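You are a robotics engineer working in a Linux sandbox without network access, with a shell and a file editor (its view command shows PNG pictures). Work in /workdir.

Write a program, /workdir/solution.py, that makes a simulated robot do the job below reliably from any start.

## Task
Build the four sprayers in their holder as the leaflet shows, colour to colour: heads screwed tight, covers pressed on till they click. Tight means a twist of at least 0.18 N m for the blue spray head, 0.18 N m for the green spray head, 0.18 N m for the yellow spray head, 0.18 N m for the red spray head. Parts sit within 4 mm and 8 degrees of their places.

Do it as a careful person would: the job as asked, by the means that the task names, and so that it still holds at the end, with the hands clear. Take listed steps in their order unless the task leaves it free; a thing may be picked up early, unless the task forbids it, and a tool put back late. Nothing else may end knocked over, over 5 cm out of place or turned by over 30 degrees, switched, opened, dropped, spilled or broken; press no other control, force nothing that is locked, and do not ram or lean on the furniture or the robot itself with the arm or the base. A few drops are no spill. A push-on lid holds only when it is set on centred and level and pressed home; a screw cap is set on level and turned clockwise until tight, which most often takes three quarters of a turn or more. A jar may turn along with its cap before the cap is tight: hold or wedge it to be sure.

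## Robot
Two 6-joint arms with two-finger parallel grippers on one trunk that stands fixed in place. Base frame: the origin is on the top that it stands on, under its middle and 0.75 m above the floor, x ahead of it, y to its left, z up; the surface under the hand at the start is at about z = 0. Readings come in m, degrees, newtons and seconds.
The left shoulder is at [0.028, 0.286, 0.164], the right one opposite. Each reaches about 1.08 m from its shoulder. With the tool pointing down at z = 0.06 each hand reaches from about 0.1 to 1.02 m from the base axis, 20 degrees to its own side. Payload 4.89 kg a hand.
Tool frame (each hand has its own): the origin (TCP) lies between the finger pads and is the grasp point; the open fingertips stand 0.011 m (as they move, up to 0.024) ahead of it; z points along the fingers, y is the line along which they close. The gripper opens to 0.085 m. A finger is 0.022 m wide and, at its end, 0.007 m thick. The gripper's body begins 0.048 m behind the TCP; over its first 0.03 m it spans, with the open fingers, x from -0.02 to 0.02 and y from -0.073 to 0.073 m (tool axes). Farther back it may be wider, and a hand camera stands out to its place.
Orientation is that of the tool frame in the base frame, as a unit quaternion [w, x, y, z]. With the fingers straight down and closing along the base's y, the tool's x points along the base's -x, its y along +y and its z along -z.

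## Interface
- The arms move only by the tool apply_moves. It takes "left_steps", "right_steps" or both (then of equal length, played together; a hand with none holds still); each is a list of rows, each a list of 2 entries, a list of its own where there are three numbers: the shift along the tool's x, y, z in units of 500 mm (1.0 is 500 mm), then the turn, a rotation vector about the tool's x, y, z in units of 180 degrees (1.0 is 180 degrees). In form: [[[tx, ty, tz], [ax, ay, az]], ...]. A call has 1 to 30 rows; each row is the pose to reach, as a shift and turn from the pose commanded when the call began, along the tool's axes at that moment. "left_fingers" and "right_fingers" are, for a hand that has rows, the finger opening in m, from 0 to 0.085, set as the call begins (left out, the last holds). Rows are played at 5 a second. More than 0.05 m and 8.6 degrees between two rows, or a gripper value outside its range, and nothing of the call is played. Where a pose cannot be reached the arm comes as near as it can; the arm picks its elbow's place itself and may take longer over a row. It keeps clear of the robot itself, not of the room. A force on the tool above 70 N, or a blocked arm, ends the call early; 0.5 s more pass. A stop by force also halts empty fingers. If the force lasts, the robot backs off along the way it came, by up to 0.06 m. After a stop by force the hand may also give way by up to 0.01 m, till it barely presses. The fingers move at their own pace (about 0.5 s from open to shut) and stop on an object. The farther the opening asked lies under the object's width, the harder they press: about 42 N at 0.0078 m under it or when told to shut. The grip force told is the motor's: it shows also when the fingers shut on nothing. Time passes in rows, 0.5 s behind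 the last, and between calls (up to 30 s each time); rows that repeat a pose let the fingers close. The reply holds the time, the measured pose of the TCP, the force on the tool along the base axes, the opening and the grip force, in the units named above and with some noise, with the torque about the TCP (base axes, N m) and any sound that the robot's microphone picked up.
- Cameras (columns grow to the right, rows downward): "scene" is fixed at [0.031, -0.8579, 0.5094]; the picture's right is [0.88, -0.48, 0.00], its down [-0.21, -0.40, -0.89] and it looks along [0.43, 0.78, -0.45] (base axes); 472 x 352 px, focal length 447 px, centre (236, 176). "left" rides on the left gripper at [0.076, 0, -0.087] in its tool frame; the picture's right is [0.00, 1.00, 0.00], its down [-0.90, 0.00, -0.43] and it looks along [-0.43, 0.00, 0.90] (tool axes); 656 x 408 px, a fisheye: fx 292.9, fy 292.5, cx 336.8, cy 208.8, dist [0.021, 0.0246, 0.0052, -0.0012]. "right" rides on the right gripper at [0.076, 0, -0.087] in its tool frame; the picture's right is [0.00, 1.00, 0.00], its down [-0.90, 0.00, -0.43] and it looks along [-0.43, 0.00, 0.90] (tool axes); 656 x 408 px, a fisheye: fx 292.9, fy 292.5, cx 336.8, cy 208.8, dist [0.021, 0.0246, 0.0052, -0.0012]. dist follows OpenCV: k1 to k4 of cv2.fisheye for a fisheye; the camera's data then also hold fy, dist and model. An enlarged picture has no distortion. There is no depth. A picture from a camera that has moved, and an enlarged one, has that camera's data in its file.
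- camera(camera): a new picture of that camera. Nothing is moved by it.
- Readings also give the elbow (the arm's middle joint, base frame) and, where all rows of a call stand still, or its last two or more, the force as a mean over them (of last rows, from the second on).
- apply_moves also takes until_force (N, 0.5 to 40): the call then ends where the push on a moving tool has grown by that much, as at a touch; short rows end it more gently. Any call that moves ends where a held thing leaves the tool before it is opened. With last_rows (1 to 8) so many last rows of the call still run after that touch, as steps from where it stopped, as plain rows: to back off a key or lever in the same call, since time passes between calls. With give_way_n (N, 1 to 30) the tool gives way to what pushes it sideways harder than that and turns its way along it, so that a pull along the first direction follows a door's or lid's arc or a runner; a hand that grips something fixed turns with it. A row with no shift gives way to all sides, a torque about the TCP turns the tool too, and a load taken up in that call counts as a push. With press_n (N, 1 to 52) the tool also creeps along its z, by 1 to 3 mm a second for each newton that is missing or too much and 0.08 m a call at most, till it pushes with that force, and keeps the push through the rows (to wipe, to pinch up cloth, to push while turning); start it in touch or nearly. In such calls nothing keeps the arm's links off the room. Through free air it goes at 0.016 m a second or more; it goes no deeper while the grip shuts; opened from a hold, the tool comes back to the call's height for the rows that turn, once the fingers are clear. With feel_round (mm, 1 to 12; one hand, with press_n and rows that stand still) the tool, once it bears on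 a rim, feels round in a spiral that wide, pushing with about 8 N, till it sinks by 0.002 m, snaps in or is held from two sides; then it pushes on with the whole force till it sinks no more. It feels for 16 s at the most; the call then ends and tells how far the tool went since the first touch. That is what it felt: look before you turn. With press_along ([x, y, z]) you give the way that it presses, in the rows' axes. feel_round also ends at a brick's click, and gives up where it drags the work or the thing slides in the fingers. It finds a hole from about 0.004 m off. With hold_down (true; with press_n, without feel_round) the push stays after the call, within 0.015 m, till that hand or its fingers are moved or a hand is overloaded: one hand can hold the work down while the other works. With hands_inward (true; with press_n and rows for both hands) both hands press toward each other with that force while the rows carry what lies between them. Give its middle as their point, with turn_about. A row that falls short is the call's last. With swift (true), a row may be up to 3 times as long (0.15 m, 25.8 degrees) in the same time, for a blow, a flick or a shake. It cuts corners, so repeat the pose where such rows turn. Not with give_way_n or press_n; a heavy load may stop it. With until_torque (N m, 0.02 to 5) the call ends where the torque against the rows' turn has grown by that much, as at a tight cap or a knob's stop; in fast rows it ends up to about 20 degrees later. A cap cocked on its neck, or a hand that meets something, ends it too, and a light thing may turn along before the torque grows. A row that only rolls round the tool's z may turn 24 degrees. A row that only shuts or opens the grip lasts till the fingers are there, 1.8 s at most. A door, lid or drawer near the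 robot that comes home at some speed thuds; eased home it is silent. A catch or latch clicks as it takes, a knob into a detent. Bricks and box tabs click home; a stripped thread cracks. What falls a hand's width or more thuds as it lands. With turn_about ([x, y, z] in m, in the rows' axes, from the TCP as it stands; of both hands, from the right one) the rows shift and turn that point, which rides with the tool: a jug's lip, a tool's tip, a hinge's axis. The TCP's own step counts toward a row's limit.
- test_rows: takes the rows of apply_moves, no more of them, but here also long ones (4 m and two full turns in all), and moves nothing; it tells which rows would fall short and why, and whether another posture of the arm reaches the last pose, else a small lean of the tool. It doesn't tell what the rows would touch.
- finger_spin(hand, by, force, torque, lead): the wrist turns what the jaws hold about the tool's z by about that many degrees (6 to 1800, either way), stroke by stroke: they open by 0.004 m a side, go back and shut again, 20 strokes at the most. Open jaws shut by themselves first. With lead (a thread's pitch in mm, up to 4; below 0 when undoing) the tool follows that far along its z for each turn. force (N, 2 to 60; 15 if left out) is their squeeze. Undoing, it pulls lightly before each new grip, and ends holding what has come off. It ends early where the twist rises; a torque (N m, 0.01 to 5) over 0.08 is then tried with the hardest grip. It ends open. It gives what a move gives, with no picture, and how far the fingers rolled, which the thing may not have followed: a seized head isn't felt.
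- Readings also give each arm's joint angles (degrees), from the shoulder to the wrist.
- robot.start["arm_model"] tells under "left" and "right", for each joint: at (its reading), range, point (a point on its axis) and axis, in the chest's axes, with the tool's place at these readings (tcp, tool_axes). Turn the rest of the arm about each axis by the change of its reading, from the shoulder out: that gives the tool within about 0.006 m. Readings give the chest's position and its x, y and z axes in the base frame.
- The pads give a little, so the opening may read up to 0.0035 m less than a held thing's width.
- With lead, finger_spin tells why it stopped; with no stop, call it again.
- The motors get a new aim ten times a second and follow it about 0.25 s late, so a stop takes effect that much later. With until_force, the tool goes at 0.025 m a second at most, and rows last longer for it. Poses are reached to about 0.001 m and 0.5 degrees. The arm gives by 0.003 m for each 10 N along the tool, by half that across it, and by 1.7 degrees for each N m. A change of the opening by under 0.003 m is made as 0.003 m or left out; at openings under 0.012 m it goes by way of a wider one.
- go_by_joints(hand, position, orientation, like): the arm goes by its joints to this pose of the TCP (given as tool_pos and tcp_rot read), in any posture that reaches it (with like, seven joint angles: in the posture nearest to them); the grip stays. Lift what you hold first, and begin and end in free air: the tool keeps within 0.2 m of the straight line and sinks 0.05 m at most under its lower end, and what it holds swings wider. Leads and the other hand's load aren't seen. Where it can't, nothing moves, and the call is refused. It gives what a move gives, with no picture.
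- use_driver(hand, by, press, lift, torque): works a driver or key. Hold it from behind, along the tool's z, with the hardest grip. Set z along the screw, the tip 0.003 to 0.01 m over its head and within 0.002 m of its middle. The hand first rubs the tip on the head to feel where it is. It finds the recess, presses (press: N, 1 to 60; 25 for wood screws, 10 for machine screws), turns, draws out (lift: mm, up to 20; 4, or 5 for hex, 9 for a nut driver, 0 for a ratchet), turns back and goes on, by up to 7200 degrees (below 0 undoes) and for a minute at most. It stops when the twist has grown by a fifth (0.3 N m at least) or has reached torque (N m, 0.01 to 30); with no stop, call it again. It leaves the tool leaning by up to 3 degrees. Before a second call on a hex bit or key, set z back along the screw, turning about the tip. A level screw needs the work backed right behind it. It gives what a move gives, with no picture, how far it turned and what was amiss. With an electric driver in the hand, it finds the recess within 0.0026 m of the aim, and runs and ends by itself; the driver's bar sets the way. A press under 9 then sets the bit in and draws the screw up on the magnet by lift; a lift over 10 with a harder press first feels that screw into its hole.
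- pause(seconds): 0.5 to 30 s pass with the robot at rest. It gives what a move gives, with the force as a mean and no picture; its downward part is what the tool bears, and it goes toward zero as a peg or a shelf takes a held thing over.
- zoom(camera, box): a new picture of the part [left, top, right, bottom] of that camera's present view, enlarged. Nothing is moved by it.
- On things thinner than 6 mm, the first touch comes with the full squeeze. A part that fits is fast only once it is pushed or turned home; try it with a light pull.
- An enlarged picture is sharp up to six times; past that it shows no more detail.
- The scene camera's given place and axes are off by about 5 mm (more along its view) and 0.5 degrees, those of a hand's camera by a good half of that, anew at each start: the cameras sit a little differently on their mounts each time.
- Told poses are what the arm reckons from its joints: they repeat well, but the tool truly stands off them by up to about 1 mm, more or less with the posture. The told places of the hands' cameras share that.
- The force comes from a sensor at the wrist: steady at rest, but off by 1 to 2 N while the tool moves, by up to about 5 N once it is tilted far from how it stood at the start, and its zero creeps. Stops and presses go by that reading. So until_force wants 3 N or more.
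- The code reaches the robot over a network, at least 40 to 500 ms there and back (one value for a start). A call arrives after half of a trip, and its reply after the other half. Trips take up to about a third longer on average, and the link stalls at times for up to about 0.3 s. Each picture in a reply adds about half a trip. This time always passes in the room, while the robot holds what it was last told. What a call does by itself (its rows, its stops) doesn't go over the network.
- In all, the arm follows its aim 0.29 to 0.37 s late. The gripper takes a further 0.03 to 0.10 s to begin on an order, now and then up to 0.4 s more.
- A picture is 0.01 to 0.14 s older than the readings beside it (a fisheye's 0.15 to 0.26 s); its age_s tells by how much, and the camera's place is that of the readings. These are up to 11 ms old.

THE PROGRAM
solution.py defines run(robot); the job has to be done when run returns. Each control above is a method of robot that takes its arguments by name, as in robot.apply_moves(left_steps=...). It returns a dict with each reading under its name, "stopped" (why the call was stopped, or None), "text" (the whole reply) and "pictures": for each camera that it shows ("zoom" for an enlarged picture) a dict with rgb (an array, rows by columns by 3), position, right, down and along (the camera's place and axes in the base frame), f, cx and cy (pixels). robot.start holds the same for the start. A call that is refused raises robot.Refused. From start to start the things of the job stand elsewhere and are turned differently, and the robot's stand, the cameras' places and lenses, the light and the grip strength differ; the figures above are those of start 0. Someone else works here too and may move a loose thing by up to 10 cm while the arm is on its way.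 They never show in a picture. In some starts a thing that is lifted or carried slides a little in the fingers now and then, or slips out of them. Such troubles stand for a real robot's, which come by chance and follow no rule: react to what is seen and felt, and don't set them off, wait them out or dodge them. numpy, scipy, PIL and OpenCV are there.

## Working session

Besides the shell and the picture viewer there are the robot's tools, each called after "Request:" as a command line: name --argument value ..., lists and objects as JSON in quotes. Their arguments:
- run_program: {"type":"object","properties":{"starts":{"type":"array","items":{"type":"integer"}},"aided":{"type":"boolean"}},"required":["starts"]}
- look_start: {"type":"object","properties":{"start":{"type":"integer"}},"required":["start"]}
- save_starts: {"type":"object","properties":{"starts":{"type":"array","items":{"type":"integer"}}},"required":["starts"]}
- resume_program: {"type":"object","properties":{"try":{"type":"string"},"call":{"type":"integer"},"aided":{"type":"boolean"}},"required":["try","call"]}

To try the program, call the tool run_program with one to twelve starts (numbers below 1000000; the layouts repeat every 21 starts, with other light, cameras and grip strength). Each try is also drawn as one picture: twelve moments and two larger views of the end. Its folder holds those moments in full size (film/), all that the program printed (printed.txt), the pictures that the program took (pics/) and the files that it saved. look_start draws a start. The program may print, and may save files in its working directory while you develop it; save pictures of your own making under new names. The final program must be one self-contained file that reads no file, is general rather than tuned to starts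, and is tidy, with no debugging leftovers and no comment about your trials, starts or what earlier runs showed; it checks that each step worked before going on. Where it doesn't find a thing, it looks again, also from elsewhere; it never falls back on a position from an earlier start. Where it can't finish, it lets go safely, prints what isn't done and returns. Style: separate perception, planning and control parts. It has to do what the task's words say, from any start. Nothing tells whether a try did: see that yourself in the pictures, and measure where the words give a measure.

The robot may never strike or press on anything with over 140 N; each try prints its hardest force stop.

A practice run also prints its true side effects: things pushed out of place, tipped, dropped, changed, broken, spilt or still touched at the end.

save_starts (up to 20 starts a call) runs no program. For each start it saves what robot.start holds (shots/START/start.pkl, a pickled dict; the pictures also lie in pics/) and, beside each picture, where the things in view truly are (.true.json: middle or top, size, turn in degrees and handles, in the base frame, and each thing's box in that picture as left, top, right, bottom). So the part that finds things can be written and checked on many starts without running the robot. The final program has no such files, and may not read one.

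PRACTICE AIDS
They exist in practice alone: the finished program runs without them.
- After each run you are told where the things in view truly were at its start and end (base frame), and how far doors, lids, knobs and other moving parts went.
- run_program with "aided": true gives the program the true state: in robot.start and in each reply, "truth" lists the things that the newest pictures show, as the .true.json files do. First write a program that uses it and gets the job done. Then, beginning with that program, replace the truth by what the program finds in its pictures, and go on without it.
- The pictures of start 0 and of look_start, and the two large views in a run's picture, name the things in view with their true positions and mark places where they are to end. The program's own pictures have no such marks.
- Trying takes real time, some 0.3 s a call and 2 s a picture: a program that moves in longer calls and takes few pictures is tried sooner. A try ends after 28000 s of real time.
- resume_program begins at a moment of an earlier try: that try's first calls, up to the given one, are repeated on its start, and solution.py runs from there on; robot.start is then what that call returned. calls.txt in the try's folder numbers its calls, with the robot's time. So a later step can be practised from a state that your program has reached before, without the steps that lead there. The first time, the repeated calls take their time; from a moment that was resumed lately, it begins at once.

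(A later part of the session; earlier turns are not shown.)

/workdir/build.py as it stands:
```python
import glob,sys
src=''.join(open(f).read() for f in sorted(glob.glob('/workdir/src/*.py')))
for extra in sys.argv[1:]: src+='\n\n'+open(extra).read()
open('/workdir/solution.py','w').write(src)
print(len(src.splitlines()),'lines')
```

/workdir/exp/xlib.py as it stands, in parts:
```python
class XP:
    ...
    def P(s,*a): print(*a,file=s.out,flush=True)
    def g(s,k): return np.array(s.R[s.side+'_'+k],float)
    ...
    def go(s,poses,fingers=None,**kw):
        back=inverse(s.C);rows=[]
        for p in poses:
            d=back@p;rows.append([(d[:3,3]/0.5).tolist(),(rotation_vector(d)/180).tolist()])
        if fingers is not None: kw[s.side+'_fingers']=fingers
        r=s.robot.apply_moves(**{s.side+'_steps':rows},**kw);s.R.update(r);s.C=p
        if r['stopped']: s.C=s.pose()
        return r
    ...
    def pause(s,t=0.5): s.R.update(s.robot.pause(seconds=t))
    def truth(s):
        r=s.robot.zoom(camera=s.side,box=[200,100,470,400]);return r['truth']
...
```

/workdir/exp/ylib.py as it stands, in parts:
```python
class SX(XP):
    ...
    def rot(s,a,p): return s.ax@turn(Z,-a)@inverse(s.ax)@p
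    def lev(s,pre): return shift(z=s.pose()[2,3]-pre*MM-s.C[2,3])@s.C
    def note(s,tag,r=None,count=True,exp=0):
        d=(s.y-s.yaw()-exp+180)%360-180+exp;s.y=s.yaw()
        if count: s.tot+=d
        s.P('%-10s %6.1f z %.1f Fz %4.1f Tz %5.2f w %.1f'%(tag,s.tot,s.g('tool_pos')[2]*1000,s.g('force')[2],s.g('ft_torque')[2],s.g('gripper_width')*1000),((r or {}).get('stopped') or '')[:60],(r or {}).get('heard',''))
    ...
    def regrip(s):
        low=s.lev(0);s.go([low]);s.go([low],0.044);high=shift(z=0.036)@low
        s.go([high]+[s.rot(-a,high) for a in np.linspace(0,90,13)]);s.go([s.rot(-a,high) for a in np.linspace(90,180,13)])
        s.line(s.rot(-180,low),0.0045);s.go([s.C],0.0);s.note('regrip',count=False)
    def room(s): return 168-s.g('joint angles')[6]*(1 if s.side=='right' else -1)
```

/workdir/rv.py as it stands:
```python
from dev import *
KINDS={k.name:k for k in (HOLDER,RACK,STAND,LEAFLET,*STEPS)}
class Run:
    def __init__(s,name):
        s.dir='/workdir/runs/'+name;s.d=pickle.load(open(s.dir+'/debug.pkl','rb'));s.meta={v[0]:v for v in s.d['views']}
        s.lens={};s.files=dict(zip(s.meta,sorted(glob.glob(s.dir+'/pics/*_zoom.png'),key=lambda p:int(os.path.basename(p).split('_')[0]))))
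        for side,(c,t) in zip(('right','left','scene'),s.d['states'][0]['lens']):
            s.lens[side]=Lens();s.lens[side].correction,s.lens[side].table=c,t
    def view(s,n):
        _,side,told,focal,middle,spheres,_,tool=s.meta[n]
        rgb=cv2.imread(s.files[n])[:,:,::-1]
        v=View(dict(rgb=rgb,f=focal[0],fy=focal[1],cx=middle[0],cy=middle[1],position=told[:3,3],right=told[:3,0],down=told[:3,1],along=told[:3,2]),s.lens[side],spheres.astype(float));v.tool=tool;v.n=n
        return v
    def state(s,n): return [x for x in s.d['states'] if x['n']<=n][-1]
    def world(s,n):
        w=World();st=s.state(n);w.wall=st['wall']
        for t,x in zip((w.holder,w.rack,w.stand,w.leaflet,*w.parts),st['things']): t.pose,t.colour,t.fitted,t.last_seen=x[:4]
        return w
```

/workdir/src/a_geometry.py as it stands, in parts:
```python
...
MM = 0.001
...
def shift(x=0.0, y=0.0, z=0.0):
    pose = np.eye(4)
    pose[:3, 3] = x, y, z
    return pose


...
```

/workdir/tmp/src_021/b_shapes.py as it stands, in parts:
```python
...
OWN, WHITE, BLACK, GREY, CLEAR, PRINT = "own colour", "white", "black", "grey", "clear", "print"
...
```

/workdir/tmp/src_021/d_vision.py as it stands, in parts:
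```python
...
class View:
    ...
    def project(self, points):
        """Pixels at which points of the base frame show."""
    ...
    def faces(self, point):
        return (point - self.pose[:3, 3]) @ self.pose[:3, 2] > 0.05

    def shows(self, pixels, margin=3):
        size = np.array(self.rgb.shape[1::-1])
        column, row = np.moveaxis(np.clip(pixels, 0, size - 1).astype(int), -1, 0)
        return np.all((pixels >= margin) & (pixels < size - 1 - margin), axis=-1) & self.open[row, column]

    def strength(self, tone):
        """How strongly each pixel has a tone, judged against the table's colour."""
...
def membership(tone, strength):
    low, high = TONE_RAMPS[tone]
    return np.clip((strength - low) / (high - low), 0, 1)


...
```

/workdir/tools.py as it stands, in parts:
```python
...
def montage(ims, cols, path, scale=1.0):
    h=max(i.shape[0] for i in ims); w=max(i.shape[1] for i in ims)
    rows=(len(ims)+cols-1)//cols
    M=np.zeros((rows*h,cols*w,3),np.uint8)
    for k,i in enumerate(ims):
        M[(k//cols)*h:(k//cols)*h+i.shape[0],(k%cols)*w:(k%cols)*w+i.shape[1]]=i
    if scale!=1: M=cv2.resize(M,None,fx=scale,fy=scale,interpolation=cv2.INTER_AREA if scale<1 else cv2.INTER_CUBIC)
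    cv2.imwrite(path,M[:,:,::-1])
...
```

```bash
cd /workdir && cat > exp/e43.py <<'E'
def run(robot):
    s=SX(robot,'right',(0.3449,-0.1826))
    def wind(a,step,pre,tag,**kw):
        b=s.lev(pre);n=max(int(np.ceil(abs(a)/step-1e-6)),1)
        s.note(tag,s.go([shift(z=-t*3*MM/360)@s.rot(t,b) for t in np.linspace(0,a,n+1)[1:]],**kw),exp=a)
    def tr():
        t=s.truth();s.P([(a['name'][-6:],np.round(a['centre'][2],4),a['yaw']) for a in t if abs(a['centre'][1]+0.183)<0.025 and abs(a['centre'][0]-0.345)<0.025])
    def undo(n):
        s.go([s.lev(0)],0.044);s.pause(2);s.go([s.C],0.0);s.note('again')
        for k in range(n): wind(-1,1,0.3,'undo')
        tr()
    tr()
    while s.tot<1200:
        if s.room()<20: s.regrip()
        wind(min(s.room(),80 if s.tot<440 else 12),6 if s.tot<440 else 3,1.5,'w',until_torque=0.3)
        if s.g('ft_torque')[2]>0.25: break
        if s.R['stopped']:
            for k in range(6):
                wind(0.6,1,1.0,'try')
                if s.g('ft_torque')[2]>0.4: break
            else: continue
            break
    tr();undo(16)
    for k in range(4): wind(-20,4,1.5,'back')
    while s.tot<1200:
        if s.room()<20: s.regrip()
        wind(min(s.room(),24),4,7.5,'W',until_torque=0.3)
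        if s.R['stopped']:
            s.go([s.lev(7.5)])
            for k in range(6):
                wind(0.6,1,7.5,'try')
                if s.g('ft_torque')[2]>0.4: break
            else: continue
            break
    tr();s.go([shift(z=0.1912-s.C[2,3])@s.rot(-1,s.C)]);undo(16)
    for k in range(7): wind(-20,4,0.5,'back')
    tr()
E
python build.py exp/xlib.py exp/ylib.py exp/e43.py
```

```text
2279 lines
```

Request:
resume_program --try "033_start4" --call 248 --aided true

```text
start 4: the program ran to its end; ended at 704 s after 128 calls; force stops 0; side effects: sp head red is still touched; picture: runs/038_start4/film.png
truly, at the start (base frame, m): blue label bottle middle [0.446, -0.218, 0.073], turned -88.0 degrees; blue neck ring middle [0.099, 0.035, 0.006], turned 131.0 degrees; dip tube middle [0.267, -0.33, 0.083], turned -90.0 degrees; green label bottle middle [0.46, -0.068, 0.073], turned 92.0 degrees; green neck ring middle [0.165, -0.29, 0.006], turned -61.0 degrees; dip tube middle [0.336, -0.33, 0.083], turned -90.0 degrees; yellow label bottle middle [0.352, -0.429, 0.073], turned 77.0 degrees; yellow neck ring middle [0.162, -0.222, 0.006], turned 91.0 degrees; dip tube middle [0.403, -0.33, 0.083], turned -90.0 degrees; red label bottle middle [0.566, -0.299, 0.073], turned 161.0 degrees; red neck ring middle [0.235, -0.061, 0.006], turned -123.0 degrees; dip tube middle [0.472, -0.331, 0.083], turned -90.0 degrees; blue spray head middle [0.531, 0.401, 0.029], turned 12.0 degrees; blue pump cover middle [0.252, 0.051, 0.008], turned 33.0 degrees; green spray head middle [0.185, 0.282, 0.015], turned 99.0 degrees; green pump cover middle [0.435, 0.052, 0.008], turned 88.0 degrees
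truly, at the end (base frame, m): blue label bottle middle [0.345, 0.145, 0.079], turned -91.0 degrees; blue neck ring middle [0.345, 0.145, 0.128], turned 114.0 degrees; dip tube middle [0.353, -0.176, 0.092], turned -77.0 degrees; green label bottle middle [0.345, 0.035, 0.079], turned 90.0 degrees; green neck ring middle [0.345, 0.036, 0.128], turned -28.0 degrees; dip tube middle [0.345, 0.145, 0.091], turned -48.0 degrees; yellow label bottle middle [0.345, -0.076, 0.079], turned 90.0 degrees; yellow neck ring middle [0.345, -0.074, 0.128], turned 90.0 degrees; dip tube middle [0.345, 0.034, 0.091], turned -35.0 degrees; red label bottle middle [0.351, -0.177, 0.082], turned 90.0 degrees; red neck ring middle [0.358, -0.17, 0.128], turned -122.0 degrees; dip tube middle [0.346, -0.076, 0.091], turned -53.0 degrees; blue spray head middle [0.531, 0.401, 0.029], turned 12.0 degrees; blue pump cover middle [0.252, 0.051, 0.008], turned 33.0 degrees; green spray head middle [0.185, 0.282, 0.015], turned 99.0 degrees; green pump cover middle [0.435, 0.052, 0.008], turned 88.0 degrees
```

```bash
cd /workdir && cut -c1-120 runs/038_start4/x.txt | sed 's/  */ /g; s/stopped in row//; s/(right hand)//; s/w 24.8//' | paste - - | column -t -s$'\t' | cut -c1-200
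```

```text
bash: column: command not found
```

```bash
cd /workdir && cut -c1-120 runs/038_start4/x.txt | sed 's/  */ /g; s/stopped in row//; s/(right hand)//; s/w 24.8//' | paste - - -
```

```text
[('p tube', np.float64(0.091), -77.0), ('bottle', np.float64(0.079), 90.0), ('k ring', np.float64(0.128), -122.0)]	w 79.9 z 196.1 Fz 2.7 Tz 0.02  	w 158.7 z 195.5 Fz 4.9 Tz 0.05  
regrip 158.7 z 195.9 Fz 0.3 Tz 0.01  	w 238.7 z 195.2 Fz 4.5 Tz 0.02  	w 318.8 z 194.6 Fz 3.8 Tz 0.02  
regrip 318.8 z 195.2 Fz 0.5 Tz 0.00  	w 398.6 z 194.6 Fz 4.1 Tz 0.02  	w 478.7 z 194.2 Fz 4.4 Tz 0.03  
w 490.7 z 194.1 Fz 4.7 Tz 0.02  	w 502.8 z 194.1 Fz 4.7 Tz 0.01  	regrip 502.8 z 194.2 Fz 0.7 Tz 0.02  
w 514.4 z 194.1 Fz 2.5 Tz 0.03  	w 526.5 z 193.9 Fz 2.5 Tz 0.04  	w 538.4 z 193.7 Fz 2.6 Tz 0.05  
w 550.3 z 193.4 Fz 2.9 Tz 0.04  	w 562.5 z 193.1 Fz 4.8 Tz 0.05  	w 574.4 z 192.9 Fz 4.3 Tz 0.05  
w 586.5 z 192.8 Fz 3.4 Tz 0.04  	w 598.5 z 192.6 Fz 4.3 Tz 0.04  	w 610.5 z 192.5 Fz 4.4 Tz 0.06  
w 622.4 z 192.3 Fz 3.8 Tz 0.06  	w 634.5 z 192.1 Fz 4.2 Tz 0.04  	w 646.2 z 192.0 Fz 4.2 Tz 0.09  
w 658.2 z 192.0 Fz 4.2 Tz 0.19  	w 666.4 z 192.5 Fz 1.0 Tz -0.01   4 : the torque grew by the amount 	try 666.8 z 192.1 Fz 3.7 Tz 0.01  
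try 667.4 z 192.1 Fz 4.7 Tz 0.21  	try 667.6 z 192.2 Fz 3.0 Tz 0.45  	[('p tube', np.float64(0.09), -84.0), ('bottle', np.float64(0.079), 88.0), ('k ring', np.float64(0.127), -125.0)]
again 668.2 z 192.1 Fz -0.3 Tz 0.18 w 25.2 	undo 667.4 z 191.5 Fz 1.3 Tz -0.02 w 25.2 	undo 666.3 z 191.3 Fz 2.0 Tz -0.02 w 25.2 
undo 665.4 z 191.1 Fz 2.1 Tz -0.03 w 25.2 	undo 664.5 z 191.1 Fz 2.4 Tz -0.06 w 25.2 	undo 663.7 z 191.0 Fz 2.6 Tz -0.12  
undo 662.8 z 191.0 Fz 2.8 Tz -0.29  	undo 662.0 z 191.0 Fz 2.4 Tz -0.41  	undo 661.1 z 191.1 Fz 2.6 Tz -0.42  
undo 660.5 z 191.1 Fz 2.1 Tz -0.44  	undo 659.3 z 191.1 Fz 2.3 Tz -0.58  	undo 658.3 z 191.1 Fz 2.7 Tz -0.56  
undo 657.5 z 191.1 Fz 2.5 Tz -0.50  	undo 656.4 z 191.1 Fz 2.5 Tz -0.61  	undo 655.5 z 191.1 Fz 2.8 Tz -0.48  
undo 654.2 z 191.1 Fz 2.5 Tz -0.43  	undo 653.2 z 191.1 Fz 2.9 Tz -0.40  	[('p tube', np.float64(0.09), -76.0), ('bottle', np.float64(0.079), 92.0), ('k ring', np.float64(0.127), -119.0)]
back 632.8 z 191.0 Fz 4.5 Tz -0.08  	back 612.3 z 191.0 Fz 5.9 Tz -0.06  	back 592.4 z 191.2 Fz 5.8 Tz -0.05  
back 572.5 z 191.5 Fz 5.9 Tz -0.05  	W 596.3 z 191.0 Fz 18.4 Tz 0.04  	W 620.0 z 190.7 Fz 20.2 Tz 0.02  
W 644.1 z 190.3 Fz 20.8 Tz 0.02  	W 668.3 z 189.9 Fz 19.7 Tz 0.05  	W 692.1 z 189.4 Fz 19.7 Tz 0.04  
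regrip 692.1 z 189.2 Fz -0.4 Tz 0.03 w 25.2 	W 695.0 z 187.9 Fz 2.7 Tz -0.01 w 25.7  3 : the torque grew by the amount 	try 695.2 z 186.4 Fz 21.7 Tz -0.01 w 25.2 
try 695.7 z 186.4 Fz 21.1 Tz -0.01 w 25.2 	try 696.6 z 186.3 Fz 20.4 Tz 0.05 w 25.2 	try 697.0 z 186.3 Fz 20.7 Tz 0.03 w 25.2 
try 697.4 z 186.3 Fz 20.6 Tz 0.04 w 25.2 	try 698.6 z 186.2 Fz 20.8 Tz 0.02 w 25.2 	W 722.3 z 185.8 Fz 21.7 Tz 0.03 w 25.2 
W 746.2 z 185.5 Fz 19.4 Tz 0.04 w 25.2 	W 770.3 z 185.0 Fz 21.1 Tz 0.03 w 25.2 	W 794.2 z 184.7 Fz 17.1 Tz 0.05 w 25.2 
W 812.2 z 186.3 Fz 3.1 Tz -0.03 w 26.0  6 : the torque grew by the amount 	try 812.4 z 183.9 Fz 24.9 Tz 0.23 w 25.7 	try 812.9 z 183.9 Fz 24.2 Tz 0.27 w 25.7 
try 813.6 z 183.9 Fz 25.8 Tz 0.30 w 25.7 	try 813.6 z 183.9 Fz 23.8 Tz 0.49 w 25.7 	[('p tube', np.float64(0.087), -83.0), ('bottle', np.float64(0.077), 88.0), ('k ring', np.float64(0.124), -123.0)]
again 813.3 z 186.3 Fz -0.1 Tz 0.07 w 25.7 	undo 812.5 z 184.9 Fz 2.0 Tz -0.01 w 25.7 	undo 811.5 z 184.4 Fz 3.9 Tz -0.01 w 25.7 
undo 810.5 z 184.4 Fz 4.6 Tz -0.04 w 25.7 	undo 809.6 z 184.2 Fz 5.1 Tz -0.07 w 25.7 	undo 808.9 z 184.2 Fz 5.7 Tz -0.11 w 25.7 
undo 808.0 z 184.1 Fz 6.0 Tz -0.25 w 25.2 	undo 807.2 z 184.1 Fz 6.3 Tz -0.36 w 25.2 	undo 806.5 z 184.1 Fz 6.2 Tz -0.39  
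undo 805.4 z 184.1 Fz 5.7 Tz -0.51  	undo 804.5 z 184.0 Fz 6.0 Tz -0.54  	undo 803.6 z 184.0 Fz 6.1 Tz -0.63 w 25.2 
undo 802.7 z 184.0 Fz 6.0 Tz -0.67 w 25.2 	undo 802.0 z 184.0 Fz 6.0 Tz -0.76 w 25.7 	undo 801.0 z 183.9 Fz 6.4 Tz -0.85 w 26.0 
undo 800.1 z 183.9 Fz 6.3 Tz -0.97 w 26.0 	undo 799.3 z 183.9 Fz 6.1 Tz -1.01 w 26.0 	[('p tube', np.float64(0.089), -77.0), ('bottle', np.float64(0.078), 93.0), ('k ring', np.float64(0.126), -118.0)]
back 780.8 z 182.8 Fz 4.1 Tz -1.80 w 34.8 	back 763.3 z 181.0 Fz 2.0 Tz -3.10 w 46.1 	back 740.9 z 178.4 Fz 3.8 Tz -1.45 w 59.2 
back 719.2 z 177.4 Fz 8.3 Tz -0.93 w 41.7 	back 697.7 z 180.1 Fz 17.2 Tz 0.01 w 24.5 	back 677.8 z 181.0 Fz 13.9 Tz -0.03 w 0.0 
back 657.8 z 181.5 Fz 10.0 Tz -0.09 w 0.0 	[('p tube', np.float64(0.092), -77.0), ('bottle', np.float64(0.082), 90.0), ('k ring', np.float64(0.128), -122.0)]	
```

```bash
cd /workdir && sed -n 267,352p runs/033_start6/log.txt | grep -E "zoom|fit|pick|detect" | cut -c1-140 | head -30; cat > t.py <<'E'
from rv import *
r=Run('033_start6');ims=[];c=np.array([0.078,-0.242,0.01])
for n in r.meta:
    if n<222: continue
    v=r.view(n);px=v.project(c)
    if v.faces(c) and v.shows(px[None],40).all() and len(ims)<24:
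        a=(px-[110,110]).astype(int).clip(0,[v.rgb.shape[1]-220,v.rgb.shape[0]-220]);sl=np.s_[a[1]:a[1]+220,a[0]:a[0]+220]
        im=v.rgb[sl].copy();cv2.putText(im,str(n),(5,20),0,0.6,(255,0,0),2);ims.append(im)
        ims.append(np.dstack([(membership(BLACK,v.strength(BLACK))*255)[sl],(np.clip(v.strength(WHITE)+0.1,0,0.4)*600)[sl],0*v.open[sl]]).astype(np.uint8))
print(len(ims));montage(ims,6,'m.png',1.1)
E
OMP_NUM_THREADS=1 python t.py | cut -c1-200
```

```text
-- pick dip tube [267 -381 83] left cost 5.4 slant 30 w 12 open 32 release 32 to [180.0 215.3 2.5]
  #182 zoom left
     fit dip tube 27/41 moved [-0.4 -0.2 -0.0] [0.0 -0.0 1.6] ERR [-0.6 -1.0 0.5] yaw 0.0 tilt 0.0/1
     fit dip tube 45/48 moved [-0.2 0.1 0.0] [0.0 -0.0 0.9] ERR [-0.1 0.1 0.5] yaw 0.0 tilt 0.0/0
     fit red pump cover 58/58 moved [-0.4 0.2 -0.0] [0.0 -0.0 0.1] 
     fit red neck ring 151/151 moved [-0.4 -0.3 0.0] [-0.0 0.0 -1.1] ERR [0.4 -0.3 -0.5] yaw 0.0 tilt 0.0/0
  #188 zoom left
     fit dip tube 22/23 moved [-0.1 0.1 0.1] [-0.0 0.1 0.0] ERR [0.5 -0.4 -1.0] yaw 0.0 tilt 86.0/87
-- pick red neck ring [194 -376 5] left cost 5.4 slant 20 w 41 open 61 release 61 to [345.8 -233.9 122.2]
  #195 zoom left
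     fit red neck ring 152/152 moved [0.8 -1.1 0.0] [-0.0 0.0 0.5] ERR [1.1 -1.4 -0.5] yaw 0.0 tilt 0.0/0
     fit red pump cover 66/66 moved [0.8 -1.2 0.0] [-0.0 -0.0 -0.0] 
  #197 zoom left
     fit red neck ring 151/151 moved [-1.3 1.2 -0.0] [-0.0 0.0 2.1] ERR [-0.2 -0.3 -0.5] yaw 0.0 tilt 0.0/0
  #203 zoom left
     fit red neck ring 115/116 moved [-1.2 0.3 -0.2] [-0.0 -0.0 -0.0] ERR [0.7 -1.6 0.6] yaw 0.0 tilt 0.2/0
     fit red neck ring 113/113 moved [-0.3 0.3 -1.9] [-0.0 0.7 0.0] ERR [0.6 -0.0 1.9] yaw 0.0 tilt 0.9/0
  #212 zoom left
     fit red neck ring 32/35 moved [-0.3 -0.7 0.0] [-0.0 0.0 -1.3] ERR [-0.4 -0.7 -0.3] yaw 0.0 tilt 0.0/0
-- pick dip tube [180 140 8] left cost 6.2 slant 56 w 12 open 32 release 32 to [345.8 -233.9 16.2]
  #214 zoom left
     fit dip tube 49/49 moved [-0.1 0.2 -0.0] [0.0 -0.0 -0.8] ERR [1.8 0.2 0.1] yaw 0.0 tilt 85.7/86
  #216 zoom left
     fit dip tube 38/46 moved [0.1 -0.2 -0.0] [0.0 0.0 0.7] ERR [1.2 -0.0 0.1] yaw 0.0 tilt 85.7/86
  #224 zoom right
  #226 zoom right
     fit red pump cover 190/194 moved [0.3 1.0 0.0] [-0.0 0.0 -0.1] 
     fit dip tube 22/22 moved [0.4 -0.2 -0.0] [-0.0 -0.0 0.1] ERR [0.3 -0.1 0.5] yaw 0.0 tilt 0.0/0
   detect 2 views: dip tube MISSING
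  #228 zoom right
24
```

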